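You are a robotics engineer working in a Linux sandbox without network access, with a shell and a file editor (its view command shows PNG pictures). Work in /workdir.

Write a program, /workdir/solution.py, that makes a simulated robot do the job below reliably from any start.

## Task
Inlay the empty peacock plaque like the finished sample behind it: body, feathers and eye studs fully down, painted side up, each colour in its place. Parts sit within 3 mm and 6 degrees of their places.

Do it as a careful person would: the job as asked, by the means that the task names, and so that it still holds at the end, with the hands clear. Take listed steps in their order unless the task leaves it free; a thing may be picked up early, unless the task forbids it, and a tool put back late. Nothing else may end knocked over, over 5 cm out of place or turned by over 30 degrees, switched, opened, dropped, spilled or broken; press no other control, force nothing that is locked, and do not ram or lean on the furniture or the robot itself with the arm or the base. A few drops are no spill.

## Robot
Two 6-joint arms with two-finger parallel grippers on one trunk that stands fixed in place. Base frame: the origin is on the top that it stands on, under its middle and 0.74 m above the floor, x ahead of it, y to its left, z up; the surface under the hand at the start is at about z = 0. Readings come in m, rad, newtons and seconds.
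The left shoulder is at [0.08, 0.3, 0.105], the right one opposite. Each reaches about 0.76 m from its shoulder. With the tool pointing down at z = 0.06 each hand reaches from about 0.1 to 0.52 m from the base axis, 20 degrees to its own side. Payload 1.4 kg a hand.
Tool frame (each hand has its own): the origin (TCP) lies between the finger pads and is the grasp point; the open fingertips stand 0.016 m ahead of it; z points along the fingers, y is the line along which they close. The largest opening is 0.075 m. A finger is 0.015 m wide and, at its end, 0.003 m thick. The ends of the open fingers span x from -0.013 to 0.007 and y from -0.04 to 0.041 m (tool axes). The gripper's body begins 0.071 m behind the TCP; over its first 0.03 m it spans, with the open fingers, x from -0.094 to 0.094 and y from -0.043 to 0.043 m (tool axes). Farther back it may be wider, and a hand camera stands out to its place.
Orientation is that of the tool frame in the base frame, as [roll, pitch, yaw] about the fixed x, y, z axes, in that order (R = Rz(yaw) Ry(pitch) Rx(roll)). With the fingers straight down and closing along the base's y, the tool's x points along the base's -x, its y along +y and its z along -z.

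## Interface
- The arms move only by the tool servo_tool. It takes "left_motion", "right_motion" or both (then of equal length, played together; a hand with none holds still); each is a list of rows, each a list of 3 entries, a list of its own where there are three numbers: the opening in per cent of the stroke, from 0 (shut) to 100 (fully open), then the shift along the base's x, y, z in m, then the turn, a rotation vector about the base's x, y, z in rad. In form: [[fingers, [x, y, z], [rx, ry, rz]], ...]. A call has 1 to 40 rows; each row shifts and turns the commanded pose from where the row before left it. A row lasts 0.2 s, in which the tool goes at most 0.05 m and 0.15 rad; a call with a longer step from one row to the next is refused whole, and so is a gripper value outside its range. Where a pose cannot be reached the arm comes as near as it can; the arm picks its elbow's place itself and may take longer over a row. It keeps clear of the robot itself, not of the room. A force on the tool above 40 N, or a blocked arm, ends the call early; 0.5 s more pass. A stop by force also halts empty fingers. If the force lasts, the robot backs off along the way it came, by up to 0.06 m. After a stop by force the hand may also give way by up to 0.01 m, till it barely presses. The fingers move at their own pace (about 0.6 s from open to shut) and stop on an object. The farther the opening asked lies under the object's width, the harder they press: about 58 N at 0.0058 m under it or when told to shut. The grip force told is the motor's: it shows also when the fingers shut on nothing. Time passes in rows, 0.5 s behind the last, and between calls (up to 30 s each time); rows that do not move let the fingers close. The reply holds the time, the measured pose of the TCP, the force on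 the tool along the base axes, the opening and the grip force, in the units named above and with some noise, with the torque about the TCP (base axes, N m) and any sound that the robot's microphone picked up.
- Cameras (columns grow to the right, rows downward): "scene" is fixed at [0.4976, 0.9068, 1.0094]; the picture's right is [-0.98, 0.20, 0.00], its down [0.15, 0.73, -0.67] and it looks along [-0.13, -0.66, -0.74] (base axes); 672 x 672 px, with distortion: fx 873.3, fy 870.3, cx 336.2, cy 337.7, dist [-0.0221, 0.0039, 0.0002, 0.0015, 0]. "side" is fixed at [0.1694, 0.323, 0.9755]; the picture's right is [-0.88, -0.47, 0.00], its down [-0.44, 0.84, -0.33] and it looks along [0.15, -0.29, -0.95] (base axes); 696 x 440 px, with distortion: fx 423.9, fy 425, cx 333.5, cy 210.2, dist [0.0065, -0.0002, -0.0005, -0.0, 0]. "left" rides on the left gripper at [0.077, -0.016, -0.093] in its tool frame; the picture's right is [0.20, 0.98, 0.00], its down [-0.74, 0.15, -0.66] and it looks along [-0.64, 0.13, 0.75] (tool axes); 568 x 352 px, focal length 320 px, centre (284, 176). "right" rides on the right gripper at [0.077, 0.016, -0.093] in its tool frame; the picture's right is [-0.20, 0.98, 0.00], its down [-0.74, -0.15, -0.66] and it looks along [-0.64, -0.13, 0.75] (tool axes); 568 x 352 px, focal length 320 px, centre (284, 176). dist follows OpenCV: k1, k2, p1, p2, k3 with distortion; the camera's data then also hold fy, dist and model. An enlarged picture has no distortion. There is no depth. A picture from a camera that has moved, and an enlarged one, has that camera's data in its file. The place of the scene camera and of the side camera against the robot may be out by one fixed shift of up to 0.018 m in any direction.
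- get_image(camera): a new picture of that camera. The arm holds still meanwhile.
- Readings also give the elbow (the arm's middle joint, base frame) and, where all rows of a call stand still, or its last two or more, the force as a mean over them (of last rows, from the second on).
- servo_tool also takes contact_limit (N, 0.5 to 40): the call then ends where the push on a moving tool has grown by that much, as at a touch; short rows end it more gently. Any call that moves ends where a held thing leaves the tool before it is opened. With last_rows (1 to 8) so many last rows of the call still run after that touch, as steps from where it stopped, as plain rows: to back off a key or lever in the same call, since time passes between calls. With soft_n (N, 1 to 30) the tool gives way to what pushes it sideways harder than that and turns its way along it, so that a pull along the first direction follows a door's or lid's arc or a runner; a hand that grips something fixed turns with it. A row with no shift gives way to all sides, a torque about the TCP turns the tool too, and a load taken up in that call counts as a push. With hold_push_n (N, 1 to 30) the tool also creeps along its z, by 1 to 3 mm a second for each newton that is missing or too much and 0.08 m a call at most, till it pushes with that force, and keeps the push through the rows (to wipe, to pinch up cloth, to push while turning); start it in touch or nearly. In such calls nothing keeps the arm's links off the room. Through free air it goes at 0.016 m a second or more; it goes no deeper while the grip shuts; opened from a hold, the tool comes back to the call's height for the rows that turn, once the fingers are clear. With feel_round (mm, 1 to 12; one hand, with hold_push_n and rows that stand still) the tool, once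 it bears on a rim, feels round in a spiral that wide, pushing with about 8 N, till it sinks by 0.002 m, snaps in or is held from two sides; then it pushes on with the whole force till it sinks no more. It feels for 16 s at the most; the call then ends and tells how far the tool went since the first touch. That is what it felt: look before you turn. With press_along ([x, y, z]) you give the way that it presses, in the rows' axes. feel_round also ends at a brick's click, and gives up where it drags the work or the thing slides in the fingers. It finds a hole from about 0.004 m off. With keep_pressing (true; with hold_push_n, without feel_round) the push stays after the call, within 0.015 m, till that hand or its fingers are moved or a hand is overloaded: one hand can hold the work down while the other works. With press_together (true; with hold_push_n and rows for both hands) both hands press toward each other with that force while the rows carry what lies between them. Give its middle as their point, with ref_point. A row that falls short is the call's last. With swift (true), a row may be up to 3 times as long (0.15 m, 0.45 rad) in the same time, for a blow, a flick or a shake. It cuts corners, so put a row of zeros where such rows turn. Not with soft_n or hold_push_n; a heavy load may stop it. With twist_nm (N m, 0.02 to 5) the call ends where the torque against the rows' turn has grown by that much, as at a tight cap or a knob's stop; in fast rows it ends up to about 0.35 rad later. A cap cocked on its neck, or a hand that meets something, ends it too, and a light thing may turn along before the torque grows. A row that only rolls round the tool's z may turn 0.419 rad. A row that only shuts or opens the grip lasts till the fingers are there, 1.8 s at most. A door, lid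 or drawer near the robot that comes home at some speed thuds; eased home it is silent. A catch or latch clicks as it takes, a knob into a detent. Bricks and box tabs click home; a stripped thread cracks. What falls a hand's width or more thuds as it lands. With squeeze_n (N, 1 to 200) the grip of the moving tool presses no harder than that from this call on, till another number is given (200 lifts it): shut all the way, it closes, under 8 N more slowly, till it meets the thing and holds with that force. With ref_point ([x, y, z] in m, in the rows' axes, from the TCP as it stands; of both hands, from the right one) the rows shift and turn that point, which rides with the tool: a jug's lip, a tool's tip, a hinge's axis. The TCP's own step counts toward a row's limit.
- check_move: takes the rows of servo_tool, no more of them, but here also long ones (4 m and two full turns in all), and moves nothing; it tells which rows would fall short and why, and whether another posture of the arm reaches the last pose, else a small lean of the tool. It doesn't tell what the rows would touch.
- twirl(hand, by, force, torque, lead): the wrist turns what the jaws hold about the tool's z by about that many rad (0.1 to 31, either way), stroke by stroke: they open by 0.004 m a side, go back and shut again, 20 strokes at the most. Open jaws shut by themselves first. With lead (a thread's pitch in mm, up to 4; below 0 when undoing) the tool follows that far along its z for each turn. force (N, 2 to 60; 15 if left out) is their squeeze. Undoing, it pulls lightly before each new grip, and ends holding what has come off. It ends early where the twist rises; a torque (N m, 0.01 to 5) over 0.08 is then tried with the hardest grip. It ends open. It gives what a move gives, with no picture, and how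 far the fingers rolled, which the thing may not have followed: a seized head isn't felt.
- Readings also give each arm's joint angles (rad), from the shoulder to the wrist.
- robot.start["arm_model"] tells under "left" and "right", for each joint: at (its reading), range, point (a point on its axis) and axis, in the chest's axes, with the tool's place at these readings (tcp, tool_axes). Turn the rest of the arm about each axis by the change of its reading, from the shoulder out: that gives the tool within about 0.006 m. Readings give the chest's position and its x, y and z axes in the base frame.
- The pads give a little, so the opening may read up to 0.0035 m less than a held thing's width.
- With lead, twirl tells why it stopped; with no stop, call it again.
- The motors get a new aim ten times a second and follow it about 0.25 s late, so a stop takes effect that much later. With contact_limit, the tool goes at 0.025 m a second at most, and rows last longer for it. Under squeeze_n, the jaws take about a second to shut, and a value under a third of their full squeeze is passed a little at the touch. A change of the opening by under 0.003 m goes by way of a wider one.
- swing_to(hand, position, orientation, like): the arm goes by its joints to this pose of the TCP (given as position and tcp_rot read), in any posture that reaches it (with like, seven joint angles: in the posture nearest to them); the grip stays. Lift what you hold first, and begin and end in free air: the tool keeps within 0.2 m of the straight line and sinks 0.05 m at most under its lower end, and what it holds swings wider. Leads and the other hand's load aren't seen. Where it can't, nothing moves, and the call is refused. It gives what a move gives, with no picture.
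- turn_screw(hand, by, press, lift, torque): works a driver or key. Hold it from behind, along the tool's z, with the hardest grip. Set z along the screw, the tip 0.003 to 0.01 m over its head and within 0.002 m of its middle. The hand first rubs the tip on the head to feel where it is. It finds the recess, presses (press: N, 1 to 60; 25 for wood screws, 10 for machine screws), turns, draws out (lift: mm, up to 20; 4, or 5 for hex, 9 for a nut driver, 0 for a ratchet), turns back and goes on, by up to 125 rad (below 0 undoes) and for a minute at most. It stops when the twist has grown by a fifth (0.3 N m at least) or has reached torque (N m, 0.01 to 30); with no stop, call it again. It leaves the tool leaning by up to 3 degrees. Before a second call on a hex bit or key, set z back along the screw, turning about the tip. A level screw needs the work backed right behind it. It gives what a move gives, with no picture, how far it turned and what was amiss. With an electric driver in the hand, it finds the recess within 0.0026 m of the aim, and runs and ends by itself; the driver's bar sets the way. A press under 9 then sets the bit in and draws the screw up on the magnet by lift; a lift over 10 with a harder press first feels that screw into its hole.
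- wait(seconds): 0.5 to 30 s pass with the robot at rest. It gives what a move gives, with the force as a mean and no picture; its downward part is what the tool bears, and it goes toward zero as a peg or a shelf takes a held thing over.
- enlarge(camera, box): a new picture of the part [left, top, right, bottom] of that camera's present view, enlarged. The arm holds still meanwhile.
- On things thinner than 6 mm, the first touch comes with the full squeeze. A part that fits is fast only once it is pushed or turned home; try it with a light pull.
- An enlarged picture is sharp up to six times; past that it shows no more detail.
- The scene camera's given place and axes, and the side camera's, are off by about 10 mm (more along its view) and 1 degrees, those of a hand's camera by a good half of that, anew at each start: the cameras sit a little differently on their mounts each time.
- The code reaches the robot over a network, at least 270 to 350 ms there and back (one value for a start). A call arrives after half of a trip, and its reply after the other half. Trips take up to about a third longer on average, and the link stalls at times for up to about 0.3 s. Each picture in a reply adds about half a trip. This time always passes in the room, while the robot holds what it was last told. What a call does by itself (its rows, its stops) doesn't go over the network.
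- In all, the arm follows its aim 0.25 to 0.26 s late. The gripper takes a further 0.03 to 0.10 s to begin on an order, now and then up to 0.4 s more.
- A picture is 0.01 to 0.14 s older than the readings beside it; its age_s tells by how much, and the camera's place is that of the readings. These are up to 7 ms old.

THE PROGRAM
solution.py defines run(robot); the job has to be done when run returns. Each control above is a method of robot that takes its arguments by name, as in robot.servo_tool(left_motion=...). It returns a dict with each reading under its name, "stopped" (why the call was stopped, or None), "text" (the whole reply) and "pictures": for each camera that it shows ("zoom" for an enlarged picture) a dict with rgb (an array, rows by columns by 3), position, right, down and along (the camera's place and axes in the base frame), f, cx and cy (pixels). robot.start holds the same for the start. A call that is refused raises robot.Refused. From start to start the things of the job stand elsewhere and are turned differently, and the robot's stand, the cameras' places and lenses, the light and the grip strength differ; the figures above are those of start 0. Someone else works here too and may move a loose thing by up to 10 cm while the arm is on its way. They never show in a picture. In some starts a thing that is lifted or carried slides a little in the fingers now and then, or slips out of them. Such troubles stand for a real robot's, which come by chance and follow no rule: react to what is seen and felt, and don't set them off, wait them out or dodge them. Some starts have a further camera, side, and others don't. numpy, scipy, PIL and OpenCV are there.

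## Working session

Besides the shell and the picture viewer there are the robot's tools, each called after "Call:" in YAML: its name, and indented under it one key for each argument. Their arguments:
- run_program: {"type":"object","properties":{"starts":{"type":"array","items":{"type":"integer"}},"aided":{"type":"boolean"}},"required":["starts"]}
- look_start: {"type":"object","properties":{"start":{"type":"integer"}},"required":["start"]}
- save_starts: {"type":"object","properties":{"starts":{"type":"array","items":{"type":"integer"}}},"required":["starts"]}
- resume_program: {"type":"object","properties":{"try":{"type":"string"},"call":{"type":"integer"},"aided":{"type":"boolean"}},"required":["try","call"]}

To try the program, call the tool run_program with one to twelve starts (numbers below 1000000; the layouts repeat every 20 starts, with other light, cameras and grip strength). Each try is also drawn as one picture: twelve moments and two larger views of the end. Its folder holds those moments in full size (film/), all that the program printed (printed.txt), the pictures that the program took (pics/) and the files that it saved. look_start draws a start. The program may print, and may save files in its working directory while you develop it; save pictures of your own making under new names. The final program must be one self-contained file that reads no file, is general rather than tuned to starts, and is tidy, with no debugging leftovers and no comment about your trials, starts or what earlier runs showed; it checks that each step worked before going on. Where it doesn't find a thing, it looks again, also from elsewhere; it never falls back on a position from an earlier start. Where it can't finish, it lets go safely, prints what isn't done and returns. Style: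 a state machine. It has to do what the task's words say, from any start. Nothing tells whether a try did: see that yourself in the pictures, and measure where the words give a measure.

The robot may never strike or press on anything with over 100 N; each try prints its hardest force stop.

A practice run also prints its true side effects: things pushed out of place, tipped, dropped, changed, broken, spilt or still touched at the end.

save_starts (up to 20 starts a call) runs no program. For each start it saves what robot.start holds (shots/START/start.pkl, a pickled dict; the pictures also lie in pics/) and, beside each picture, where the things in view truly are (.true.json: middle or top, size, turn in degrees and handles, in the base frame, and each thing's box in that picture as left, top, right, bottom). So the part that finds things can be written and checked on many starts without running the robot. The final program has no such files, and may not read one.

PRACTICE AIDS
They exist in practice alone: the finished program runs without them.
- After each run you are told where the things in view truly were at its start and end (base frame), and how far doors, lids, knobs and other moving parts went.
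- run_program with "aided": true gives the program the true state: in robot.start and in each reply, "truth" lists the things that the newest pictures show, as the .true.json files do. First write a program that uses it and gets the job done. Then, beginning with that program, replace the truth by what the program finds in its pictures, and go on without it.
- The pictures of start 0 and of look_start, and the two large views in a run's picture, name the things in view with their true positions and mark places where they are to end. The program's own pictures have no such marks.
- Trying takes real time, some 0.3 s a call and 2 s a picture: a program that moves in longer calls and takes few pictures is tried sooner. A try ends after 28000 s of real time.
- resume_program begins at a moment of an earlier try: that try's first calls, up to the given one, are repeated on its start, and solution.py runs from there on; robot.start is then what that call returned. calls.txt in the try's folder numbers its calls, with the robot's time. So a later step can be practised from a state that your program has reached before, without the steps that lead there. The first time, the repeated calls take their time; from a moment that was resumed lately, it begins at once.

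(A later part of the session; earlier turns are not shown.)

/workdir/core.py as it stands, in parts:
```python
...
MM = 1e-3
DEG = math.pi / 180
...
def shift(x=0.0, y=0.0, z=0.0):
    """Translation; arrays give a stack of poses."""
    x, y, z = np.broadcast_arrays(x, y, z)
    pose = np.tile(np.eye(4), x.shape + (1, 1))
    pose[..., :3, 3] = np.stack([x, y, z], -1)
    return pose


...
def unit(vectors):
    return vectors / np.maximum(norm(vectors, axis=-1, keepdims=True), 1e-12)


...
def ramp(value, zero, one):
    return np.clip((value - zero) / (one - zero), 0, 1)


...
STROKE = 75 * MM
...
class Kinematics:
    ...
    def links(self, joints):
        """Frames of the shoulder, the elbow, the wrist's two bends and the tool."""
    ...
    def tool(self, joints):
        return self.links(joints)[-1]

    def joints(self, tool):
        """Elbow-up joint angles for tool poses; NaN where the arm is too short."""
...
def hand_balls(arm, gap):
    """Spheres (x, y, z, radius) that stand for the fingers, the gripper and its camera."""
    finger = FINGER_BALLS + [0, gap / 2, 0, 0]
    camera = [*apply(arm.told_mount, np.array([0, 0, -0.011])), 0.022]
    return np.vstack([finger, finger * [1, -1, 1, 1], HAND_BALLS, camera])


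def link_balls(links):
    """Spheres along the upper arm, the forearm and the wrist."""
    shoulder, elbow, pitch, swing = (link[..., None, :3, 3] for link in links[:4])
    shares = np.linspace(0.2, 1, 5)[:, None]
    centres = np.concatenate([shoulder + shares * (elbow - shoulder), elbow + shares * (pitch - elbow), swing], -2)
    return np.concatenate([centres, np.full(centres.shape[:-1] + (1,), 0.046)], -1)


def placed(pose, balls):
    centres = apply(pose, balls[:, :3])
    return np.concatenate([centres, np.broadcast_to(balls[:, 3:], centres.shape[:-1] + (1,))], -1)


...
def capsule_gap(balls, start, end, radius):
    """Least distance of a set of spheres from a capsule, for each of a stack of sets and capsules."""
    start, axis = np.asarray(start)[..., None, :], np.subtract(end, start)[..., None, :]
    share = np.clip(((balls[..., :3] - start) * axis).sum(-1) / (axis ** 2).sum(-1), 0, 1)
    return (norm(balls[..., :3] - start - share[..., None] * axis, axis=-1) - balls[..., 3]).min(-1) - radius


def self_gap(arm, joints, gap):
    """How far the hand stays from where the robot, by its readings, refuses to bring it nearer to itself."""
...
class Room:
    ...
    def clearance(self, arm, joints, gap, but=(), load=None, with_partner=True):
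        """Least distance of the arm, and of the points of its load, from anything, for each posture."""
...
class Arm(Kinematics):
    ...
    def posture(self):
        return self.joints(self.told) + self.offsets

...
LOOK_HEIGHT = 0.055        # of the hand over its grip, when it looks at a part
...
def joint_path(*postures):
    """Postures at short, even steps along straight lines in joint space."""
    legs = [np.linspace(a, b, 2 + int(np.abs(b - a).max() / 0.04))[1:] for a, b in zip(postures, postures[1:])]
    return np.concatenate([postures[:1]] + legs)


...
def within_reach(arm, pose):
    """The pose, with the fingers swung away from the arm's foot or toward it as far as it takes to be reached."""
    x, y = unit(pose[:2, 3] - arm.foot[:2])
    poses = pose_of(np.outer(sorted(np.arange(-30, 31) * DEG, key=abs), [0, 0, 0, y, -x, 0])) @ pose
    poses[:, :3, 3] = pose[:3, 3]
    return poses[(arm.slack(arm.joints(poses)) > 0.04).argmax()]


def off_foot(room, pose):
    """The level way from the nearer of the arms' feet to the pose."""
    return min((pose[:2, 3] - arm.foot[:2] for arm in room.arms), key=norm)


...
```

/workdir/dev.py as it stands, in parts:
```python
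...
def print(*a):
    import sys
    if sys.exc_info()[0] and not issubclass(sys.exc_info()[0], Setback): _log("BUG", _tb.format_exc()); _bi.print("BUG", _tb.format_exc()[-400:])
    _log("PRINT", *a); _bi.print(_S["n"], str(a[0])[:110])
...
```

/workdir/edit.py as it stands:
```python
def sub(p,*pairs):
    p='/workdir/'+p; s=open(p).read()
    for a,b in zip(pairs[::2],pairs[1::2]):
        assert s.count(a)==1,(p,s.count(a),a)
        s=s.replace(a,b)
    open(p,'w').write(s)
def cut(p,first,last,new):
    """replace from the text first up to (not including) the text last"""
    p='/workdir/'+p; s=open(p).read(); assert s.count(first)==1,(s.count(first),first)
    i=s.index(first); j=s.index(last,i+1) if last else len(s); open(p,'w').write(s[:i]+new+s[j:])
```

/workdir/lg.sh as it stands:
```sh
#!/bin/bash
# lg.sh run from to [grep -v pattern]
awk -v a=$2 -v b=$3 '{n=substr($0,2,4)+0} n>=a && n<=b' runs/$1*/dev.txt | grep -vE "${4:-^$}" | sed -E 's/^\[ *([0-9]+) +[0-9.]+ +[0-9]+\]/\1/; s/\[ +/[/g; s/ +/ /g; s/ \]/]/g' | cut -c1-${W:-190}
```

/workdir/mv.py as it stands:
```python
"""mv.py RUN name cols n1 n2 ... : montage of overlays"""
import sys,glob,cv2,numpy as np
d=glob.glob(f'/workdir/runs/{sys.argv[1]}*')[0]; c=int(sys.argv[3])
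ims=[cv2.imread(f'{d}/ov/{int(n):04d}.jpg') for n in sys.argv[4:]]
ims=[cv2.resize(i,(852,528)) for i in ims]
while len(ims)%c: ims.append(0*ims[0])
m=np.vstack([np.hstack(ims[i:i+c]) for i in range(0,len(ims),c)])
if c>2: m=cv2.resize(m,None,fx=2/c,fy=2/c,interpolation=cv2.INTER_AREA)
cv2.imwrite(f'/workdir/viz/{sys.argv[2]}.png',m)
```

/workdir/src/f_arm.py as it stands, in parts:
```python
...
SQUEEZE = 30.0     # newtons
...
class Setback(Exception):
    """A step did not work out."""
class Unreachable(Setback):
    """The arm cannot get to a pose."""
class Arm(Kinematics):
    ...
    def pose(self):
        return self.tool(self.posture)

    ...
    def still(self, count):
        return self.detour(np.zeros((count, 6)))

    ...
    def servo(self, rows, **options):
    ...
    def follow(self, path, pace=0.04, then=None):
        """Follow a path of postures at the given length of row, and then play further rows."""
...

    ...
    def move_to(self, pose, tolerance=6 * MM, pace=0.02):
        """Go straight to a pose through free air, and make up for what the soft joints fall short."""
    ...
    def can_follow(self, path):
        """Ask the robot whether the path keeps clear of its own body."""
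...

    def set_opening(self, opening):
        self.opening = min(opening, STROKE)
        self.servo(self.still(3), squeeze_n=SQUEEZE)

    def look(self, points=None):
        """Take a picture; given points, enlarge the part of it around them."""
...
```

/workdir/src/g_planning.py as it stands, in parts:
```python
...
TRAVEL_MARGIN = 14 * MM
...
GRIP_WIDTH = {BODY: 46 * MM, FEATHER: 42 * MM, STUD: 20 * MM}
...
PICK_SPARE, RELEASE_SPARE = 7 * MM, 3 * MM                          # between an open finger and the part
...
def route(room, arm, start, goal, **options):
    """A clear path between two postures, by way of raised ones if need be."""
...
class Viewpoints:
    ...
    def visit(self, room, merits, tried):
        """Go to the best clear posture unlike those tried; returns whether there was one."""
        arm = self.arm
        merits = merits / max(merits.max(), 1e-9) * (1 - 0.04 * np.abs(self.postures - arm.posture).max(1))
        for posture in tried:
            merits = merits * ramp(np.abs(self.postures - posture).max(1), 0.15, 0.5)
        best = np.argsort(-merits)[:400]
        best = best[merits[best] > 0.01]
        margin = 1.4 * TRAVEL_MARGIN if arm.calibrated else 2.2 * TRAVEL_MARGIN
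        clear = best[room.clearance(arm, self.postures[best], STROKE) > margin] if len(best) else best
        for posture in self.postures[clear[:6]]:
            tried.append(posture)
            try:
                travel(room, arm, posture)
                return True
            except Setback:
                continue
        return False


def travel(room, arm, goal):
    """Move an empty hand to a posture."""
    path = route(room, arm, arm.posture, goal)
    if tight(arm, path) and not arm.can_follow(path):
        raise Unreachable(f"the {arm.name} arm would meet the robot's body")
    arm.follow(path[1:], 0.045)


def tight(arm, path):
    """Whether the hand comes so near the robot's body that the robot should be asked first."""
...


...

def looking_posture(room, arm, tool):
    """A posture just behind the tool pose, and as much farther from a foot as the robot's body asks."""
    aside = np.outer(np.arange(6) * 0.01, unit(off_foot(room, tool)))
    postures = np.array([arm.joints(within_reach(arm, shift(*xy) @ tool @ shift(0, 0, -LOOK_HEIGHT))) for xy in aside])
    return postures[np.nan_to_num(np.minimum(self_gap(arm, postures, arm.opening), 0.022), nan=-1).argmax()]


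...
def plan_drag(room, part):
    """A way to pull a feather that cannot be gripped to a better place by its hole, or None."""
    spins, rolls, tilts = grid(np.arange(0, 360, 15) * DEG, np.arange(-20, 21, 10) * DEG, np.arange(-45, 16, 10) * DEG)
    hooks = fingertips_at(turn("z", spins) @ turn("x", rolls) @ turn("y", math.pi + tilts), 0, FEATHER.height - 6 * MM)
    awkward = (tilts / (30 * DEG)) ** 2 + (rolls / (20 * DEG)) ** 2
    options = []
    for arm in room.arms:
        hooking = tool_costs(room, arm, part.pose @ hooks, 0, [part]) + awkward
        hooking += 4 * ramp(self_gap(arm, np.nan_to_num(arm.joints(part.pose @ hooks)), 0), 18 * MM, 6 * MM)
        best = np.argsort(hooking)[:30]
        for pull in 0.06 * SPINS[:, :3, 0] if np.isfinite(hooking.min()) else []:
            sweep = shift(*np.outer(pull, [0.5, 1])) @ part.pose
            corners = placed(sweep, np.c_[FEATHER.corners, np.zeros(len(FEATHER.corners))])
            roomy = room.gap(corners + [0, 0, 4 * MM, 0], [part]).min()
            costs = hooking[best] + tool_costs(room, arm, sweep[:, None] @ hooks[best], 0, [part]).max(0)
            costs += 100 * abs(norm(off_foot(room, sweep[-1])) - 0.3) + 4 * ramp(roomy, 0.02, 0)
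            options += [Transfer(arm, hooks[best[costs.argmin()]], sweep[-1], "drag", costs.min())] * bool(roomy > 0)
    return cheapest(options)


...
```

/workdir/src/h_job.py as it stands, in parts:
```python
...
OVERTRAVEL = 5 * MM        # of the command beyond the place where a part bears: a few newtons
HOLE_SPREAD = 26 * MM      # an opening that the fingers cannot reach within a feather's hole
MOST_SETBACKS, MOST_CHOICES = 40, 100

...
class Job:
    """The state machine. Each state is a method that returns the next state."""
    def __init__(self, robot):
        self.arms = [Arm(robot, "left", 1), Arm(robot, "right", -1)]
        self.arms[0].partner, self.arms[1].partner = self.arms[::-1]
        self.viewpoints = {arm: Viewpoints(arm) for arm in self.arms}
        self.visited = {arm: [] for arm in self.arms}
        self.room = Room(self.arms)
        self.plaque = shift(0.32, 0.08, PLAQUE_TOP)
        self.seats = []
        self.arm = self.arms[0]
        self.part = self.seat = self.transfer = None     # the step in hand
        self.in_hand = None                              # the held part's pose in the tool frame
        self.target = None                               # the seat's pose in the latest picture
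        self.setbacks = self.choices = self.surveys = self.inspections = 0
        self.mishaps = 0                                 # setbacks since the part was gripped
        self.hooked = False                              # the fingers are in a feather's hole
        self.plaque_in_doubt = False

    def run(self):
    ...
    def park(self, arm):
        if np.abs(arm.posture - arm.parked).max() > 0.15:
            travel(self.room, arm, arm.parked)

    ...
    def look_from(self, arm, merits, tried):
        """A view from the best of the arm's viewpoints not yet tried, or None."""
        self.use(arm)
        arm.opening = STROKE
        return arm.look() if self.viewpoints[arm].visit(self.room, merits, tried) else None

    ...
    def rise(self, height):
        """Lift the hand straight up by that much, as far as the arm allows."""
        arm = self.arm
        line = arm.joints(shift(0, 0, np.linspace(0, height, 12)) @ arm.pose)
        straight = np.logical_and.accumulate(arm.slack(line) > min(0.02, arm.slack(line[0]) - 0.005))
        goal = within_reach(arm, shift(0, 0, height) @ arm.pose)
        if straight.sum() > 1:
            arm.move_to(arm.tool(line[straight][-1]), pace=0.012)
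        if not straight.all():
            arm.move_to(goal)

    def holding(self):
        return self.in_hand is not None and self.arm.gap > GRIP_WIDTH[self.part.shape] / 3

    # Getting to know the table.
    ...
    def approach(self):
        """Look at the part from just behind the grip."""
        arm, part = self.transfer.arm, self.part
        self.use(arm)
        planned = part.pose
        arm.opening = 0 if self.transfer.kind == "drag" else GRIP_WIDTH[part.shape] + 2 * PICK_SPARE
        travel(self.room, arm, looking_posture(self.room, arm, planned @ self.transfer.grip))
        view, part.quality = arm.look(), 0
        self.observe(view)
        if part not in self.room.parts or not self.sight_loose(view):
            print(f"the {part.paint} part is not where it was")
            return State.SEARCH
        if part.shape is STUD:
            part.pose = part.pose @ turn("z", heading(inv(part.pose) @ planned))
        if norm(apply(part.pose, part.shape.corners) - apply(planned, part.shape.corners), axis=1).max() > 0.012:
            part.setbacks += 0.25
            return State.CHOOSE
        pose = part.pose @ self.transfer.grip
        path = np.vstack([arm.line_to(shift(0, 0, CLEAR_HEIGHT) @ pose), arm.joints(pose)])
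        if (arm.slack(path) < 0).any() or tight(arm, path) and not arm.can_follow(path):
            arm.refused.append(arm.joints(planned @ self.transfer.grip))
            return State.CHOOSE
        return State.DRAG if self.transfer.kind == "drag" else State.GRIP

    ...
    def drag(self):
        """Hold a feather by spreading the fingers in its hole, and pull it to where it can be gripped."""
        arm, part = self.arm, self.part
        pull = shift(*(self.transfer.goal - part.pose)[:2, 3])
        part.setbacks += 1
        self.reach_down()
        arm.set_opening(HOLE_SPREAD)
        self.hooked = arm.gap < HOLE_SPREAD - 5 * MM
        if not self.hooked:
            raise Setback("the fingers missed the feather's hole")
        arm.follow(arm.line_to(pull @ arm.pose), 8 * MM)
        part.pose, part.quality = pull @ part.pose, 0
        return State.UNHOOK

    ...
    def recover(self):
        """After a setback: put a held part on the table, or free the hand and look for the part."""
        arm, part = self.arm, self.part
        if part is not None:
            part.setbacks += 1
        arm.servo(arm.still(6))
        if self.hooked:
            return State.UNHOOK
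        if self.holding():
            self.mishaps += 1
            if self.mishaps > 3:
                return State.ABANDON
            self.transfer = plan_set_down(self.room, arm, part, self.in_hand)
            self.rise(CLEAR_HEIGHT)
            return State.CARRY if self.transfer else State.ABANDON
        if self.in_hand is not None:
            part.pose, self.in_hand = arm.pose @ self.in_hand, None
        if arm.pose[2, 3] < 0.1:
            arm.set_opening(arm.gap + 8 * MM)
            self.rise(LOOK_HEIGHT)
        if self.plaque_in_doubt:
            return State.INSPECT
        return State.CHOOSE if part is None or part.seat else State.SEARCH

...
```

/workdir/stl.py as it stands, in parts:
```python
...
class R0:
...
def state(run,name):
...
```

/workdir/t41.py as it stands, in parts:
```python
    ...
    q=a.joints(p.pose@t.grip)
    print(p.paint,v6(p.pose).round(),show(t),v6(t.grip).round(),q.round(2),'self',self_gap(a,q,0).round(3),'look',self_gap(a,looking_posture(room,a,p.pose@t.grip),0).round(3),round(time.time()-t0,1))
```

```bash
cd /workdir && W=230 ./lg.sh 021_start162 228 292 "det " 
```

```text
228 STATE CHOOSE missing {} known 13
228 STATE APPROACH feather 3 teal at [135.6 304.4 0. 0.3 -0.1 92.9] drag right tilt 48 cost 20.1 goal [193.5 288.9 0. 0.3 -0.1 92.9]
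229 servo r 15 g0 [-252.2 256.7 -42.1] [43.6 -10.9 96.9] -> [172. 250.4 60.5] F [-4. -8.3 -2.1] gap 0.0 
230 look r x1.0 q [70. 44. -22. -61. 30. 2.]
230 fit sight_loose teal [136.6 300.8 6.5 1. -0.8 92.9] moved [-0.2 -0. 0.1 0. -0. 0.] s0.91 n222
231 check every row is in reach
231 STATE DRAG 
232 servo r 10 g0 [-17.8 35.5 -9.3] [1.1 0.1 0.6] -> [150.7 287.5 49.5] F [2.1 7. 1.] gap 0.0 
233 servo r 8 g0 [2.8 -1.2 1.4] [-0.2 -0.1 -0.3] -> [152.6 286.5 52.8] F [-0.3 -1.9 -0.7] gap 0.0 
234 servo r 8 g0 [0.9 -0.3 -1.] [-0.1 -0.1 -0.1] -> [154.1 285.5 50.4] F [-0.8 -2.5 -1.1] gap 0.0 
235 servo r 5 g0 [0. 0.4 -19.2] [0.1 -0.1 -0.1] -> [154.1 287. 35.6] F [-0.7 -0.5 0.8] gap 0.0 
236 servo r 7 g0 [0. 0. 0.] [-0. -0. -0.] -> [154.1 286.6 32.9] F [-0.3 0.2 1.9] gap 0.0 
237 servo r 3 g35 [0. 0. 0.] [0. 0. 0.] -> [153.7 291.3 43.3] F [-0.4 -0.1 2.] gap 25.9 {'squeeze_n': 30.0} 
237 PRINT drag: the fingers missed the feather's hole
237 STATE RECOVER 
238 servo r 6 g35 [0. 0. 0.] [0. 0. 0.] -> [153.7 291.3 43.3] F [-0.4 -0.3 1.1] gap 25.9 
239 servo r 3 g45 [0. 0. 0.] [0. 0. 0.] -> [154.4 292.4 44.5] F [0.1 0.2 1.8] gap 34.0 {'squeeze_n': 30.0} 
240 servo r 6 g45 [0.1 0.3 55.] [0. -0. -0.] -> [153.6 285.4 81.8] F [0.6 0.3 -1.1] gap 34.0 
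241 servo r 3 g45 [0.7 5.8 14.1] [2. -0.5 0.1] -> [155.8 291.2 97.] F [0.4 0.3 0.3] gap 34.0 
241 STATE SEARCH 
242 check every row is in reach
243 servo r 12 g100 [-44.4 -144.4 63.4] [-37.5 46.5 -30.4] -> [112.2 148.7 162.4] F [2.2 2.8 0.9] gap 74.8 {'the left upper arm leant on something, up to 6 N': ''}
244 look r x1.0 q [66. 33. -23. -25. 41. -43.]
244 STATE CHOOSE missing {} known 13
244 STATE APPROACH feather 3 teal at [133.1 306.6 3.1 0.7 -0.4 92.7] drag right tilt 48 cost 20.3 goal [191.1 291.1 3.1 0.7 -0.4 92.7]
245 servo r 10 g0 [52.3 104.3 -98.5] [35.6 -43.8 32.1] -> [162.3 251.6 67.4] F [-2.5 -7. -1.7] gap 12.7 
246 look r x1.0 q [71. 43. -21. -62. 30. 1.]
246 fit sight_loose teal [134.4 305.4 7.2 1.2 -0.5 92.7] moved [-0.5 -0. 0.2 0.1 0. -0.1] s0.90 n238
247 check every row is in reach
247 STATE DRAG 
248 servo r 10 g0 [-10. 39. -15.5] [0.2 -0.1 0.2] -> [153.6 291.5 47.9] F [0. 1.9 0.7] gap 0.0 
249 servo r 8 g0 [-1.1 -0.7 3.2] [0.4 0. -0.1] -> [152. 289.4 49.3] F [1.2 1.9 0.2] gap 0.0 
250 servo r 4 g0 [0.3 1.1 -17.4] [-0. 0.1 -0.] -> [152.9 291.5 41.8] F [0.3 0.5 1.6] gap 0.0 
250 PRINT drag: the fingers met something
250 STATE RECOVER 
251 servo r 6 g0 [0. 0. 0.] [0. 0. 0.] -> [152.9 291.5 41.6] F [-0.6 0.8 1.4] gap 0.0 
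252 servo r 3 g11 [0. 0. 0.] [0. 0. 0.] -> [153.3 291.7 40.9] F [-0.4 1.5 0.6] gap 8.1 {'squeeze_n': 30.0} 
253 servo r 6 g11 [0.1 0.3 55.] [0. 0. -0.] -> [153.6 291.4 89.7] F [-0.9 -1.8 -1.] gap 8.1 
253 STATE SEARCH 
254 check every row is in reach
255 servo r 12 g100 [-43.6 -153.6 45.8] [-28.7 37.6 -64.4] -> [110.4 141. 134.] F [1.7 2.8 1.1] gap 75.1 {'the left upper arm leant on something, up to 5 N': ''}
256 look r x1.0 q [73. 16. 2. -45. 15. -73.]
256 STATE CHOOSE missing {} known 13
256 STATE APPROACH feather 3 teal at [134.4 307.5 3.8 0.6 -0.5 92.8] drag right tilt 48 cost 20.3 goal [192.3 291.9 3.8 0.6 -0.5 92.8]
257 servo r 12 g0 [55.3 112.8 -69.3] [28.3 -37.6 64.7] -> [165.2 251.2 69.4] F [3.6 7. 1.3] gap 0.0 
258 look r x1.0 q [71. 42. -21. -62. 30. 1.]
258 fit sight_loose teal [134.6 305.7 6.8 1. -0.6 92.6] moved [-0.3 -0. 0.2 0. -0. -0.] s0.92 n231
259 check every row is in reach
259 STATE DRAG 
260 servo r 10 g0 [-12.8 39.7 -17.9] [-0.1 0.1 0.1] -> [150.9 291. 49.4] F [-1.9 -8.3 0.] gap 0.0 
261 servo r 4 g0 [1.4 -0.1 -17.9] [0. 0. -0.3] -> [152.4 291.1 35.9] F [-0.2 1.1 0.7] gap 0.0 
262 servo r 7 g0 [0. 0. 0.] [-0. -0. -0.] -> [152.6 292.1 32.6] F [-1. -1.2 -0.1] gap 0.0 
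263 servo r 3 g35 [0. 0. 0.] [0. 0. 0.] -> [153. 296.3 42.9] F [0.7 1.9 0.8] gap 15.1 {'squeeze_n': 30.0} 
264 servo r 9 g35 [56.5 -14.9 0.7] [0.2 0.2 -0.1] -> [208.3 278.2 39.6] F [-1.4 -2.7 1.3] gap 15.1 
264 STATE UNHOOK 
265 servo r 4 g35 [-0.4 3. 9.4] [1.2 -0. 0.2] -> [207.8 278.5 40.5] F [0.2 1.8 1.3] gap 15.1 
266 servo r 3 g0 [0. 0. 0.] [0. 0. 0.] -> [208.1 278.6 39.7] F [-0.6 0.2 0.1] gap 0.0 {'squeeze_n': 30.0} 
267 servo r 13 g0 [5.1 -14.8 12.8] [0. 0. -0.1] -> [214.7 262.8 52.7] F [0.2 -0.5 -0.7] gap 0.0 
268 servo r 3 g35 [0. 0. 0.] [0. 0. 0.] -> [214.9 262.7 52.6] F [-1.1 -0.5 -0.6] gap 25.9 {'squeeze_n': 30.0} 
269 servo r 6 g35 [0.1 0.3 55.] [0. -0. -0.] -> [214.4 262.4 104.5] F [-2. -1.9 -0.5] gap 25.9 
269 STATE SEARCH 
270 servo r 14 g100 [68.1 -96.6 48.3] [-20.3 -78. 55.1] -> [282.9 168.3 154.4] F [1.6 4.1 0.9] gap 75.1 
271 look r x1.0 q [71. 30. -23. -35. -6. 95.]
271 STATE CHOOSE missing {} known 13
271 STATE APPROACH feather 3 teal at [182.1 298.2 3.3 0.6 -0.5 89.9] drag left tilt 18 cost 13.1 goal [242.1 298.2 3.3 0.6 -0.5 89.9]
272 servo r 26 g100 [-47.6 -591.8 145.9] [54.6 -0.4 -180.9] -> [238.3 -424.3 301.9] F [1.6 0.3 1.7] gap 75.1 
273 servo l 10 g0 [-44.7 -138.8 -234.7] [-13.7 55.8 -17.6] -> [206.9 284.7 85.6] F [0. 0.9 2.2] gap 15.1 
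274 look l x1.0 q [-5. -4. 31. -13. 5. 21.]
274 fit sight_loose teal [178. 298.9 -2.8 -0.9 -1.8 89.4] moved [0.2 -0.3 -0.5 -0.7 -0.3 -0.2] s0.91 n190
275 check every row is in reach
275 STATE DRAG 
276 servo l 10 g0 [-20.1 6.6 -40.] [-0.4 -1.3 -0.5] -> [186. 293.5 43.9] F [-0.4 0.6 -0.3] gap 0.0 
277 servo l 8 g0 [0.6 -1.7 1.3] [-0. -0.5 -0.1] -> [186.7 290.7 44.9] F [-0.2 1. -0.4] gap 0.0 
278 servo l 5 g0 [0.4 0.6 -19.4] [0.1 -0.3 0.] -> [187.8 291. 28.6] F [0.4 -0.1 3.1] gap 0.0 
279 servo l 7 g0 [0. 0. 0.] [-0. -0. -0.] -> [187.6 291.2 28.5] F [-1.7 -0.1 2.2] gap 0.0 
280 servo l 3 g35 [0. 0. 0.] [0. 0. 0.] -> [187.7 291.3 33.3] F [1. -0.4 7.7] gap 13.0 {'squeeze_n': 30.0} 
281 servo l 10 g35 [64.1 -2.6 0.9] [0. -0. 0.] -> [236.2 289.4 33.4] F [-2.1 0.2 2.8] gap 13.0 
281 STATE UNHOOK 
282 servo l 7 g35 [-16.3 0.8 9.] [0.1 3.7 -0.3] -> [235.2 289.3 35.] F [-0.1 0. -0.9] gap 13.0 
283 servo l 3 g0 [0. 0. 0.] [0. 0. 0.] -> [235. 289.9 34.9] F [-0.6 0.3 -0.8] gap 0.0 {'squeeze_n': 30.0} 
284 servo l 12 g0 [7.2 -2.9 17.4] [-0.1 -0.1 -0.1] -> [243.6 286. 53.9] F [1.9 0.1 -0.3] gap 0.0 
285 servo l 3 g35 [0. 0. 0.] [0. 0. 0.] -> [243.6 286. 53.9] F [1.2 -0.6 0.5] gap 26.2 {'squeeze_n': 30.0} 
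286 servo l 6 g35 [-0.9 0.1 55.] [0. -0. -0.] -> [241.1 286.8 104.7] F [0.3 -0.1 -0.8] gap 26.2 
286 STATE SEARCH 
287 check every row is in reach
288 servo l 14 g100 [-20.9 -70.8 81.] [-25.7 -37.3 84.7] -> [220.2 215.9 189.7] F [0.6 1.2 0.8] gap 74.8 
289 look l x1.0 q [-6. -48. 36. -15. -9. 109.]
289 STATE CHOOSE missing {} known 13
289 STATE APPROACH feather 3 teal at [222.9 298.2 -2.4 0.1 -0. 79.6] seat left tilt 8 cost 1.4 goal [426.8 71. 20. 0. 0. 17.8]
290 check every row is in reach
291 servo l 6 g75 [10.2 66.6 -107.2] [25.4 20.3 -19.5] -> [229.4 277.7 85.3] F [-2.7 -1.4 0.] gap 55.9 
292 look l x1.0 q [0. -26. 42. -22. 7. 77.]
292 fit sight_loose teal [221.1 300.5 -2.9 1.1 0.6 80.2] moved [0.5 0.2 -0.6 0.5 -0.1 -0.1] s0.78 n146
```

```bash
cd /workdir && grep -H "leant" runs/*/dev.txt | sed -E 's/ +/ /g' | cut -c1-260; grep -hoE "\{'[^}]*\}" runs/0[12]*/dev.txt | sed -E 's/[0-9.]+/N/g' | sort | uniq -c | sort -rn | head -30; ls runs/021_start162/film
```

```text
runs/021_start162/dev.txt:[ 243 552.9 526] servo r 12 g100 [ -44.4 -144.4 63.4] [-37.5 46.5 -30.4] -> [112.2 148.7 162.4] F [2.2 2.8 0.9] gap 74.8 {'the left upper arm leant on something, up to 6 N': ''}
runs/021_start162/dev.txt:[ 255 577.1 546] servo r 12 g100 [ -43.6 -153.6 45.8] [-28.7 37.6 -64.4] -> [110.4 141. 134. ] F [1.7 2.8 1.1] gap 75.1 {'the left upper arm leant on something, up to 5 N': ''}
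    703 {'squeeze_n': N}
    180 {'stops so far': 'N, the hardest at N N'}
     16 {'green': N}
      6 {'left hand out of reach, approached as far as the arm can': "row N (row N: the arm would meet the robot's body; short by N m and N rad)"}
      2 {'the left upper arm leant on something, up to N N': ''}
      2 {'right hand out of reach, approached as far as the arm can': "row N (row N: the arm would meet the robot's body; short by N m and N rad)"}
      2 {'purple': N}
      1 {'green': N, 'yellow': N}
00_0s.png
01_39s.png
02_90s.png
03_135s.png
04_198s.png
05_283s.png
06_352s.png
07_488s.png
08_672s.png
09_830s.png
10_973s.png
11_1118s.png
```

```bash
cd /workdir && ls runs/021_start162/st | sed -n 1,20p | tr '\n' ' '; sed -n 241,245p runs/021_start162/calls.txt | cut -c1-600; cat > t42.py <<'E'
from stl import *
for s0,s1 in (('0241_SEARCH','0244_CHOOSE'),('0253_SEARCH','0256_CHOOSE')):
  a=state('021_start162',s0); b=state('021_start162',s1)
  arm=a.arms[1]; q0=arm.posture; q1=b.arms[1].posture
  print(q0.round(2),q1.round(2),a.arms[0].posture.round(2), arm.gap)
  path=joint_path(q0,q1)[::2]
  L=arm.links(path); hb=placed(L[-1],hand_balls(arm,0.075)); lb=link_balls(L)
  pl=a.arms[0].links(a.arms[0].posture)
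  for i in range(len(path)):
    g=[capsule_gap(hb[i][k][None],pl[0][:3,3],pl[1][:3,3],0) for k in range(len(hb[i]))]
    k=int(np.argmin(g))
    print(i,'self',(self_gap(arm,path[i],0.075)*1e3).round(),'axis dist',round(g[k]*1e3),hand_balls(arm,0.075)[k].round(3),hb[i][k].round(3),'links',(capsule_gap(lb[i],pl[0][:3,3],pl[1][:3,3],0)*1e3).round(),'clear',(a.room.clearance(arm,path[i][None],0.075)*1e3).round())
E
python3 t42.py
```

```text
0228_APPROACH.bin 0228_CHOOSE.bin 0231_DRAG.bin 0237_RECOVER.bin 0241_SEARCH.bin 0244_APPROACH.bin 0244_CHOOSE.bin 0247_DRAG.bin 0250_RECOVER.bin 0253_SEARCH.bin 0256_APPROACH.bin 0256_CHOOSE.bin 0259_DRAG.bin 0264_UNHOOK.bin 0269_SEARCH.bin 0271_APPROACH.bin 0271_CHOOSE.bin 0275_DRAG.bin 0281_UNHOOK.bin 0286_SEARCH.bin 241 548.9 s servo_tool
242 549.7 s check_move
243 552.9 s servo_tool
244 553.2 s get_image
245 559.3 s servo_tool
[ 1.31  0.9  -0.73 -0.95  0.47 -0.02] [ 1.19  0.58 -0.41 -0.48  0.68 -0.77] [ 0.62 -0.44 -0.07 -0.24 -0.03 -0.01] 0.034
0 self -10.0 axis dist 24 [0.01 0.04 0.02 0.  ] [0.1  0.31 0.1  0.  ] links 131.0 clear [-28.]
1 self -10.0 axis dist 27 [-0.    0.04  0.02  0.  ] [0.1  0.3  0.11 0.  ] links 140.0 clear [-22.]
2 self -6.0 axis dist 33 [-0.    0.04  0.02  0.  ] [0.1  0.29 0.12 0.  ] links 149.0 clear [-22.]
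3 self 3.0 axis dist 42 [-0.    0.04  0.02  0.  ] [0.1  0.27 0.13 0.  ] links 158.0 clear [-22.]
4 self 12.0 axis dist 51 [-0.    0.04  0.02  0.  ] [0.09 0.26 0.13 0.  ] links 166.0 clear [-19.]
5 self 23.0 axis dist 60 [-0.    0.04  0.02  0.  ] [0.09 0.25 0.14 0.  ] links 175.0 clear [-13.]
6 self 35.0 axis dist 70 [-0.    0.04  0.02  0.  ] [0.09 0.24 0.15 0.  ] links 184.0 clear [-4.]
7 self 48.0 axis dist 80 [-0.    0.04  0.02  0.  ] [0.09 0.23 0.16 0.  ] links 193.0 clear [6.]
8 self 58.0 axis dist 89 [-0.    0.04  0.02  0.  ] [0.09 0.21 0.16 0.  ] links 202.0 clear [17.]
9 self 67.0 axis dist 98 [-0.    0.04  0.02  0.  ] [0.09 0.2  0.17 0.  ] links 210.0 clear [27.]
[ 1.31  0.92 -0.75 -0.93  0.47 -0.03] [ 1.3   0.29  0.02 -0.83  0.23 -1.29] [ 0.62 -0.44 -0.07 -0.24 -0.03 -0.01] 0.0081
0 self -12.0 axis dist 23 [-0.    0.04  0.01  0.  ] [0.1  0.31 0.1  0.  ] links 127.0 clear [-30.]
1 self -14.0 axis dist 21 [-0.    0.04  0.02  0.  ] [0.1  0.31 0.11 0.  ] links 130.0 clear [-30.]
2 self -15.0 axis dist 23 [-0.    0.04  0.02  0.  ] [0.1  0.3  0.11 0.  ] links 133.0 clear [-28.]
3 self -13.0 axis dist 26 [-0.    0.04  0.02  0.  ] [0.1  0.3  0.12 0.  ] links 136.0 clear [-25.]
4 self -11.0 axis dist 29 [-0.    0.04  0.02  0.  ] [0.09 0.29 0.12 0.  ] links 140.0 clear [-26.]
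5 self -6.0 axis dist 34 [-0.    0.04  0.02  0.  ] [0.09 0.28 0.13 0.  ] links 143.0 clear [-27.]
6 self -1.0 axis dist 39 [-0.    0.04  0.02  0.  ] [0.09 0.28 0.13 0.  ] links 147.0 clear [-27.]
7 self 4.0 axis dist 44 [-0.    0.04  0.02  0.  ] [0.09 0.27 0.14 0.  ] links 151.0 clear [-25.]
8 self 11.0 axis dist 50 [-0.    0.04  0.02  0.  ] [0.09 0.26 0.14 0.  ] links 156.0 clear [-21.]
9 self 17.0 axis dist 56 [-0.    0.04  0.02  0.  ] [0.09 0.26 0.14 0.  ] links 160.0 clear [-16.]
10 self 24.0 axis dist 63 [-0.    0.04  0.02  0.  ] [0.09 0.25 0.14 0.  ] links 165.0 clear [-10.]
11 self 31.0 axis dist 70 [-0.    0.04  0.02  0.  ] [0.1  0.24 0.14 0.  ] links 170.0 clear [-4.]
12 self 38.0 axis dist 77 [0.01 0.04 0.02 0.  ] [0.09 0.23 0.14 0.  ] links 176.0 clear [4.]
13 self 45.0 axis dist 85 [0.01 0.04 0.02 0.  ] [0.09 0.22 0.15 0.  ] links 182.0 clear [11.]
14 self 53.0 axis dist 93 [0.01 0.04 0.02 0.  ] [0.09 0.21 0.15 0.  ] links 188.0 clear [19.]
15 self 60.0 axis dist 102 [0.01 0.04 0.02 0.  ] [0.09 0.2  0.15 0.  ] links 194.0 clear [28.]
16 self 69.0 axis dist 111 [0.01 0.04 0.02 0.  ] [0.09 0.19 0.15 0.  ] links 201.0 clear [35.]
```

```bash
cd /workdir && grep -n "travel(\|\.opening\|set_opening" src/*.py dev.py && python3 - <<'E'
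from edit import *
sub('src/g_planning.py',
'''    awkward = (tilts / (30 * DEG)) ** 2 + (rolls / (20 * DEG)) ** 2
''','''    awkward = (tilts / (22 * DEG)) ** 2 + (rolls / (20 * DEG)) ** 2
''',
'''        hooking += 4 * ramp(self_gap(arm, np.nan_to_num(arm.joints(part.pose @ hooks)), 0), 18 * MM, 6 * MM)
''','''        hooking += 2 * ramp(self_gap(arm, np.nan_to_num(arm.joints(part.pose @ hooks)), 0), 18 * MM, 6 * MM)
''',
'''def travel(room, arm, goal):
    """Move an empty hand to a posture."""
    path = route(room, arm, arm.posture, goal)
    if tight(arm, path) and not arm.can_follow(path):
        raise Unreachable(f"the {arm.name} arm would meet the robot's body")
    arm.follow(path[1:], 0.045)
''','''def travel(room, arm, goal, opening):
    """Move an empty hand to a posture; the fingers open on the way, or where room is short, on arrival."""
    cramped = room.clearance(arm, arm.posture[None], opening)[0] < TRAVEL_MARGIN
    arm.opening = min(arm.gap, opening) if cramped else opening
    path = route(room, arm, arm.posture, goal)
    if tight(arm, path) and not arm.can_follow(path):
        raise Unreachable(f"the {arm.name} arm would meet the robot's body")
    arm.follow(path[1:], 0.045)
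    if abs(arm.gap - opening) > 2 * MM:
        arm.set_opening(opening)
''',
'''                travel(room, arm, posture)
''','''                travel(room, arm, posture, STROKE)
''',
'''def looking_posture(room, arm, tool):''','''def looking_posture(room, arm, tool, opening):''',
'''self_gap(arm, postures, arm.opening), 0.022)''','''self_gap(arm, postures, opening), 0.022)''')
sub('src/h_job.py',
'''travel(self.room, arm, arm.parked)''','''travel(self.room, arm, arm.parked, arm.opening)''',
'''        arm.opening = STROKE
        return arm.look() if''','''        return arm.look() if''',
'''        arm.opening = 0 if self.transfer.kind == "drag" else GRIP_WIDTH[part.shape] + 2 * PICK_SPARE
        travel(self.room, arm, looking_posture(self.room, arm, planned @ self.transfer.grip))
''','''        opening = 0 if self.transfer.kind == "drag" else GRIP_WIDTH[part.shape] + 2 * PICK_SPARE
        travel(self.room, arm, looking_posture(self.room, arm, planned @ self.transfer.grip, opening), opening)
''',
'''        arm.set_opening(HOLE_SPREAD)
        self.hooked =''','''        arm.set_opening(HOLE_SPREAD, SQUEEZE / 3)
        self.hooked =''')
sub('src/f_arm.py',
'''    def set_opening(self, opening):
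        self.opening = min(opening, STROKE)
        self.servo(self.still(3), squeeze_n=SQUEEZE)''','''    def set_opening(self, opening, force=SQUEEZE):
        self.opening = min(opening, STROKE)
        self.servo(self.still(3), squeeze_n=force)''')
E
sed -i 's/p.pose@t.grip),0).round(3),round/p.pose@t.grip,0),0).round(3),round/' t41.py
cat > hook_stop.py <<'E'
_grip=Job.grip
def _stop(self): raise SystemExit
Job.grip=lambda self: None
E
cat build.py; python3 build.py dev.py runs/020_start162/st/0228_CHOOSE.bin hook_stop.py; python3 t41.py
```

```text
src/f_arm.py:30:        self.opening = STROKE
src/f_arm.py:67:        return [[100 * self.opening / STROKE, step[:3].tolist(), step[3:].tolist()] for step in steps]
src/f_arm.py:122:    def set_opening(self, opening):
src/f_arm.py:123:        self.opening = min(opening, STROKE)
src/g_planning.py:26:    gaps = room.clearance(arm, path, max(arm.gap, arm.opening), **options)
src/g_planning.py:119:                travel(room, arm, posture)
src/g_planning.py:126:def travel(room, arm, goal):
src/g_planning.py:136:    return bool(((self_gap(arm, path, arm.opening) < 0.03) | (path[:, 2] > 0.62)).any())
src/g_planning.py:173:    return postures[np.nan_to_num(np.minimum(self_gap(arm, postures, arm.opening), 0.022), nan=-1).argmax()]
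src/h_job.py:107:            travel(self.room, arm, arm.parked)
src/h_job.py:116:        arm.opening = STROKE
src/h_job.py:381:        arm.opening = 0 if self.transfer.kind == "drag" else GRIP_WIDTH[part.shape] + 2 * PICK_SPARE
src/h_job.py:382:        travel(self.room, arm, looking_posture(self.room, arm, planned @ self.transfer.grip))
src/h_job.py:414:        arm.set_opening(HOLE_SPREAD)
src/h_job.py:428:            arm.set_opening(0)
src/h_job.py:430:            arm.set_opening(HOLE_SPREAD)
src/h_job.py:448:        arm.set_opening(0)
src/h_job.py:483:        arm.set_opening(arm.gap + 2 * (RELEASE_SPARE + 1 * MM))
src/h_job.py:598:            arm.set_opening(arm.gap + 8 * MM)
src/h_job.py:616:        arm.set_opening(arm.gap + 8 * MM)
"""build.py [final | dev.py [runs/X/st/NNNN_STATE.bin [hook.py]]]"""
import glob,sys,base64
parts=sorted(glob.glob('/workdir/src/[a-y]_*.py'))
text=''.join(open(p).read() for p in parts)
open('/workdir/core.py','w').write(text)
if len(sys.argv)>1:
    text+='' if sys.argv[1]=='final' else open(sys.argv[1]).read()
    if len(sys.argv)>2 and sys.argv[2]!='-': text=text.replace('_RESUME = None','_RESUME = %r'%base64.b64encode(open(sys.argv[2],'rb').read()))
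    if len(sys.argv)>3: text+=open(sys.argv[3]).read()
    open('/workdir/solution.py','w').write(text)
teal [136. 304.   0.   0.  -0.  93.] drag left tilt 18 cost 19.7 goal [196. 304.   0.   0.  -0.  93.] [  -2.   -1.   30.  -63. -156.  -22.] [ 0.3  -0.23  0.94 -0.4   0.02  0.56] self 0.014 look 0.03 2.2
teal [133. 302.   0.   1.   1.  93.] drag left tilt 18 cost 20.9 goal [193. 302.   0.   1.   1.  93.] [  -2.   -1.   30.  -63. -156.  -22.] [ 0.29 -0.23  0.95 -0.39  0.02  0.57] self 0.011 look 0.028 1.7
green [ 148. -129.   -1.    0.    0.   61.] drag left tilt 5 cost 4.8 goal [178. -77.  -1.   0.   0.  61.] [  0.   0.  30. 164.  68.  -7.] [-1.36  0.79 -0.48 -0.4   0.    0.07] self 0.031 look 0.052 2.6
green [ 134. -197.   -0.   -0.    0.  -76.] drag left tilt 11 cost 12.1 goal [ 164. -145.   -0.   -0.    0.  -76.] [  -2.   -1.   30. -124.  125.  -16.] [-1.31  0.79 -0.44 -0.52 -0.1   1.55] self 0.016 look 0.029 3.0
```

Call:
resume_program:
  try: "020_start162"
  call: 228

```text
start 162: the program ran to its end; ended at 725 s after 132 calls; force stops 0; side effects: none; picture: runs/022_start162/film.png
truly, at the start (base frame, m): peacock body middle [0.549, -0.223, 0.01], turned -89.0 degrees; tail feather middle [0.542, 0.315, 0.01], turned 24.0 degrees; eye stud middle [0.464, -0.253, 0.016], turned -72.0 degrees; tail feather middle [0.378, -0.227, 0.01], turned 82.0 degrees; eye stud middle [0.265, -0.311, 0.016], turned -62.0 degrees; tail feather middle [0.145, 0.284, 0.01], turned 1.0 degrees; eye stud middle [0.361, -0.286, 0.016], turned -107.0 degrees; tail feather middle [0.137, -0.139, 0.01], turned -31.0 degrees; eye stud middle [0.471, -0.373, 0.016], turned -91.0 degrees; tail feather middle [0.441, 0.301, 0.01], turned -174.0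 degrees; eye stud middle [0.208, -0.335, 0.016], turned -59.0 degrees; tail feather middle [0.284, 0.274, 0.01], turned -9.0 degrees; eye stud middle [0.429, -0.303, 0.016], turned 132.0 degrees; lotus petal middle [0.293, 0.449, 0.053], turned -90.0 degrees; lotus petal middle [0.413, 0.483, 0.053], turned -90.0 degrees; petal rack middle [0.347, 0.525, 0.014], turned -90.0 degrees
truly, at the end (base frame, m): peacock body middle [0.31, 0.03, 0.03], turned -90.0 degrees; tail feather middle [0.334, 0.13, 0.03], turned -9.0 degrees; eye stud middle [0.464, -0.253, 0.016], turned -72.0 degrees; tail feather middle [0.334, -0.068, 0.03], turned -170.0 degrees; eye stud middle [0.265, -0.311, 0.016], turned -62.0 degrees; tail feather middle [0.161, 0.264, 0.01], turned -18.0 degrees; eye stud middle [0.361, -0.286, 0.016], turned -107.0 degrees; tail feather middle [0.412, 0.003, 0.03], turned -106.0 degrees; eye stud middle [0.471, -0.373, 0.016], turned -91.0 degrees; tail feather middle [0.383, -0.043, 0.03], turned -138.0 degrees; eye stud middle [0.208, -0.335, 0.016], turned -59.0 degrees; tail feather middle [0.384, 0.105, 0.03], turned -42.0 degrees; eye stud middle [0.429, -0.303, 0.016], turned 132.0 degrees; lotus petal middle [0.293, 0.449, 0.053], turned -90.0 degrees; lotus petal middle [0.293, 0.525, 0.053], turned -90.0 degrees; lotus petal middle [0.413, 0.483, 0.053], turned -90.0 degrees
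238 drag: the fingers missed the feather's hole
241 recover: the left arm fell short of a pose
244 recover: the left arm fell short of a pose
247 recover: the left arm fell short of a pose
250 recover: the left arm fell short of a pose
253 recover: the left arm fell short of a pose
256 recover: the left arm fell short of a pose
259 recover: the left arm fell short of a pose
262 recover: the left arm fell short of a pose
265 recover: the left arm fell short of a pose
268 recover: the left arm fell short of a pose
271 recover: the left arm fell short of a pose
274 recover: the left arm fell short of a pose
277 recover: the left arm fell short of a pose
280 recover: the left arm fell short of a pose
283 recover: the left arm fell short of a pose
286 recover: the left arm fell short of a pose
289 recover: the left arm fell short of a pose
292 recover: the left arm fell short of a pose
295 recover: the left arm fell short of a pose
298 recover: the left arm fell short of a pose
301 recover: the left arm fell short of a pose
304 recover: the left arm fell short of a pose
307 recover: the left arm fell short of a pose
310 recover: the left arm fell short of a pose
313 recover: the left arm fell short of a pose
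316 recover: the left arm fell short of a pose
319 recover: the left arm fell short of a pose
322 recover: the left arm fell short of a pose
325 recover: the left arm fell short of a pose
328 recover: the left arm fell short of a pose
331 recover: the left arm fell short of a pose
334 recover: the left arm fell short of a pose
337 recover: the left arm fell short of a pose
340 recover: the left arm fell short of a pose
343 recover: the left arm fell short of a pose
346 recover: the left arm fell short of a pose
349 recover: the left arm fell short of a pose
352 recover: the left arm fell short of a pose
355 recover: the left arm fell short of a pose
358 recover: the left arm fell short of a pose
358 not done: the teal part for feather 3
358 not done: the orange part for stud 1
358 not done: the yellow part for stud 2
358 not done: the pink part for stud 3
358 not done: the yellow part for stud 4
358 not done: the orange part for stud 5
358 not done: the pink part for stud 6
calls 360 sim 724.5 real 199
```

```bash
cd /workdir && W=330 ./lg.sh 022_start162 228 248; ls runs/022_start162/ov | head; python3 mv.py 022_start162 e1_b 1 $(ls runs/022_start162/ov | grep jpg | head -1 | cut -c1-4)
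```

```text
228 STATE CHOOSE missing {} known 13
228 STATE APPROACH feather 3 teal at [135.6 304.4 0. 0.3 -0.1 92.9] drag left tilt 18 cost 19.7 goal [195.6 304.4 0. 0.3 -0.1 92.9]
229 servo r 14 g64 [-183.7 -418.1 196.8] [-9.6 -24. -21.3] -> [236.9 -423.9 300.4] F [0.7 1.4 1.6] gap 48.1 
230 check every row is in reach
231 servo l 10 g0 [-89.2 -117.1 -238.4] [-30.5 52.1 12.7] -> [164.1 308.1 80.2] F [3.5 -0.2 1.1] gap 0.0 
232 look l x1.0 q [16. -14. 41. -12. 1. 32.]
232 det teal [129.8 301.2 -1.4 0.8 0.4 91.7] q165 
232 fit sight_loose teal [129.7 301.3 -1.5 1.3 0.7 91.8] moved [0. 0.1 -0.1 0.5 -0.1 0.2] s0.95 n168
233 check every row is in reach
233 STATE DRAG 
234 servo l 10 g0 [-23.1 -9.4 -34.2] [-0.1 1.2 -1.4] -> [138.3 298.1 45.5] F [-1.2 0.3 0.1] gap 0.0 
235 servo l 8 g0 [2.2 0.5 0.4] [-0.1 -0.3 0.3] -> [140.9 298.7 44.7] F [-0.3 -0.4 0.3] gap 0.0 
236 servo l 5 g0 [0.5 0.1 -18.7] [0.2 0.1 0.1] -> [142. 298.9 29.7] F [0.7 -0.6 2.6] gap 0.0 
237 servo l 7 g0 [0. 0. 0.] [-0. -0. -0.] -> [141.3 297.9 29.] F [0.1 -0.1 2.2] gap 0.0 
238 servo l 3 g35 [0. 0. 0.] [0. 0. 0.] -> [138.2 297.5 34.9] F [1.6 0.8 6.5] gap 25.9 {'squeeze_n': 10.0} 
238 PRINT drag: the fingers missed the feather's hole
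238 STATE RECOVER 
239 servo l 6 g35 [0. 0. 0.] [0. 0. 0.] -> [138.2 297.4 34.8] F [1.2 1.2 7.5] gap 25.9 
240 servo l 3 g45 [0. 0. 0.] [0. 0. 0.] -> [136.2 297.1 35.4] F [1.5 2.2 7.7] gap 33.8 {'squeeze_n': 30.0} 
241 servo l 6 g45 [-0.9 -0.2 55.1] [0. -0. 0.] -> [136.8 297.3 36.6] F [0.9 0.4 -1.2] gap 34.0 {'left hand out of reach, approached as far as the arm can': "row 1 (row 1: the arm would meet the robot's body; short by 0.004 m and 0.0 rad)"}
241 PRINT recover: the left arm fell short of a pose
241 STATE RECOVER 
242 servo l 6 g45 [0. 0. 0.] [0. 0. 0.] -> [137. 297.4 36.5] F [1. 0.2 0.3] gap 34.0 
243 servo l 3 g56 [0. 0. 0.] [0. 0. 0.] -> [136.5 297.2 37.] F [-0.2 0.9 1.3] gap 41.8 {'squeeze_n': 30.0} 
244 servo l 6 g56 [-0.9 -0.2 55.1] [0. -0. 0.] -> [137.7 297.4 37.8] F [0.6 -0.1 -1.3] gap 41.8 {'left hand out of reach, approached as far as the arm can': "row 1 (row 1: the arm would meet the robot's body; short by 0.007 m and 0.0 rad)"}
244 PRINT recover: the left arm fell short of a pose
244 STATE RECOVER 
245 servo l 6 g56 [0. 0. 0.] [0. 0. 0.] -> [137.8 297.4 37.8] F [-1.2 0. 0.4] gap 41.8 
246 servo l 3 g66 [0. 0. 0.] [0. 0. 0.] -> [138.6 297.6 37.8] F [-0.3 -0.1 -1.5] gap 50.0 {'squeeze_n': 30.0} 
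247 servo l 6 g66 [-0.9 -0.2 55.1] [0. -0. -0.] -> [138.6 297.6 37.9] F [-0.1 0.8 0.1] gap 50.0 {'left hand out of reach, approached as far as the arm can': "row 1 (row 1: the arm would meet the robot's body; short by 0.011 m and 0.0 rad)"}
247 PRINT recover: the left arm fell short of a pose
247 STATE RECOVER 
248 servo l 6 g66 [0. 0. 0.] [0. 0. 0.] -> [138.7 297.6 37.9] F [-0.2 0.4 -1.1] gap 50.0 
0232.jpg
0232.pkl
map.png
```

```bash
cd /workdir && python3 - <<'E'
from edit import *
sub('src/f_arm.py',
'''    def set_opening(self, opening, force=SQUEEZE):
        self.opening = min(opening, STROKE)
        self.servo(self.still(3), squeeze_n=force)''','''    def set_opening(self, opening):
        self.opening = min(opening, STROKE)
        self.servo(self.still(3), squeeze_n=SQUEEZE)''')
sub('src/h_job.py',
'''HOLE_SPREAD = 26 * MM      # an opening that the fingers cannot reach within a feather's hole
''','''HOLE_FILL, HOLE_SPREAD = 7 * MM, 24 * MM     # openings that fit into a feather's hole, and that do not
''',
'''        """Hold a feather by spreading the fingers in its hole, and pull it to where it can be gripped."""''',
'''        """Put the fingertips into a feather's hole, and pull it to where it can be gripped."""''',
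'''        arm.set_opening(HOLE_SPREAD, SQUEEZE / 3)
        self.hooked = arm.gap < HOLE_SPREAD - 5 * MM
        if not self.hooked:
            raise Setback("the fingers missed the feather's hole")
''','''        arm.set_opening(HOLE_FILL)
        self.hooked = True
''',
'''                self.hooked = False
                self.rise(LOOK_HEIGHT)
''','''                self.hooked, arm.opening = False, 0
                self.rise(LOOK_HEIGHT)
''',
'''        """Lift the hand straight up by that much, as far as the arm allows."""''',
'''        """Lift the hand by that much: straight up as far as the arm and the robot's body allow."""''',
'''        if straight.sum() > 1:
            arm.move_to(arm.tool(line[straight][-1]), pace=0.012)
        if not straight.all():
            arm.move_to(goal)
''','''        try:
            if straight.sum() > 1:
                arm.move_to(arm.tool(line[straight][-1]), pace=0.012)
            if not straight.all():
                arm.move_to(goal)
        except Unreachable:
            arm.move_to(within_reach(arm, shift(*height * unit(off_foot(self.room, goal))) @ goal), pace=0.03)
''',
'''        if arm.pose[2, 3] < 0.1:
            arm.set_opening(arm.gap + 8 * MM)
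            self.rise(LOOK_HEIGHT)
''','''        if arm.opening < arm.gap - 2 * MM:
            arm.set_opening(arm.gap + 8 * MM)
        if arm.pose[2, 3] < 0.1:
            self.rise(LOOK_HEIGHT)
''')
E
python3 build.py dev.py runs/020_start162/st/0228_CHOOSE.bin hook_stop.py
```

```text
(no output)
```

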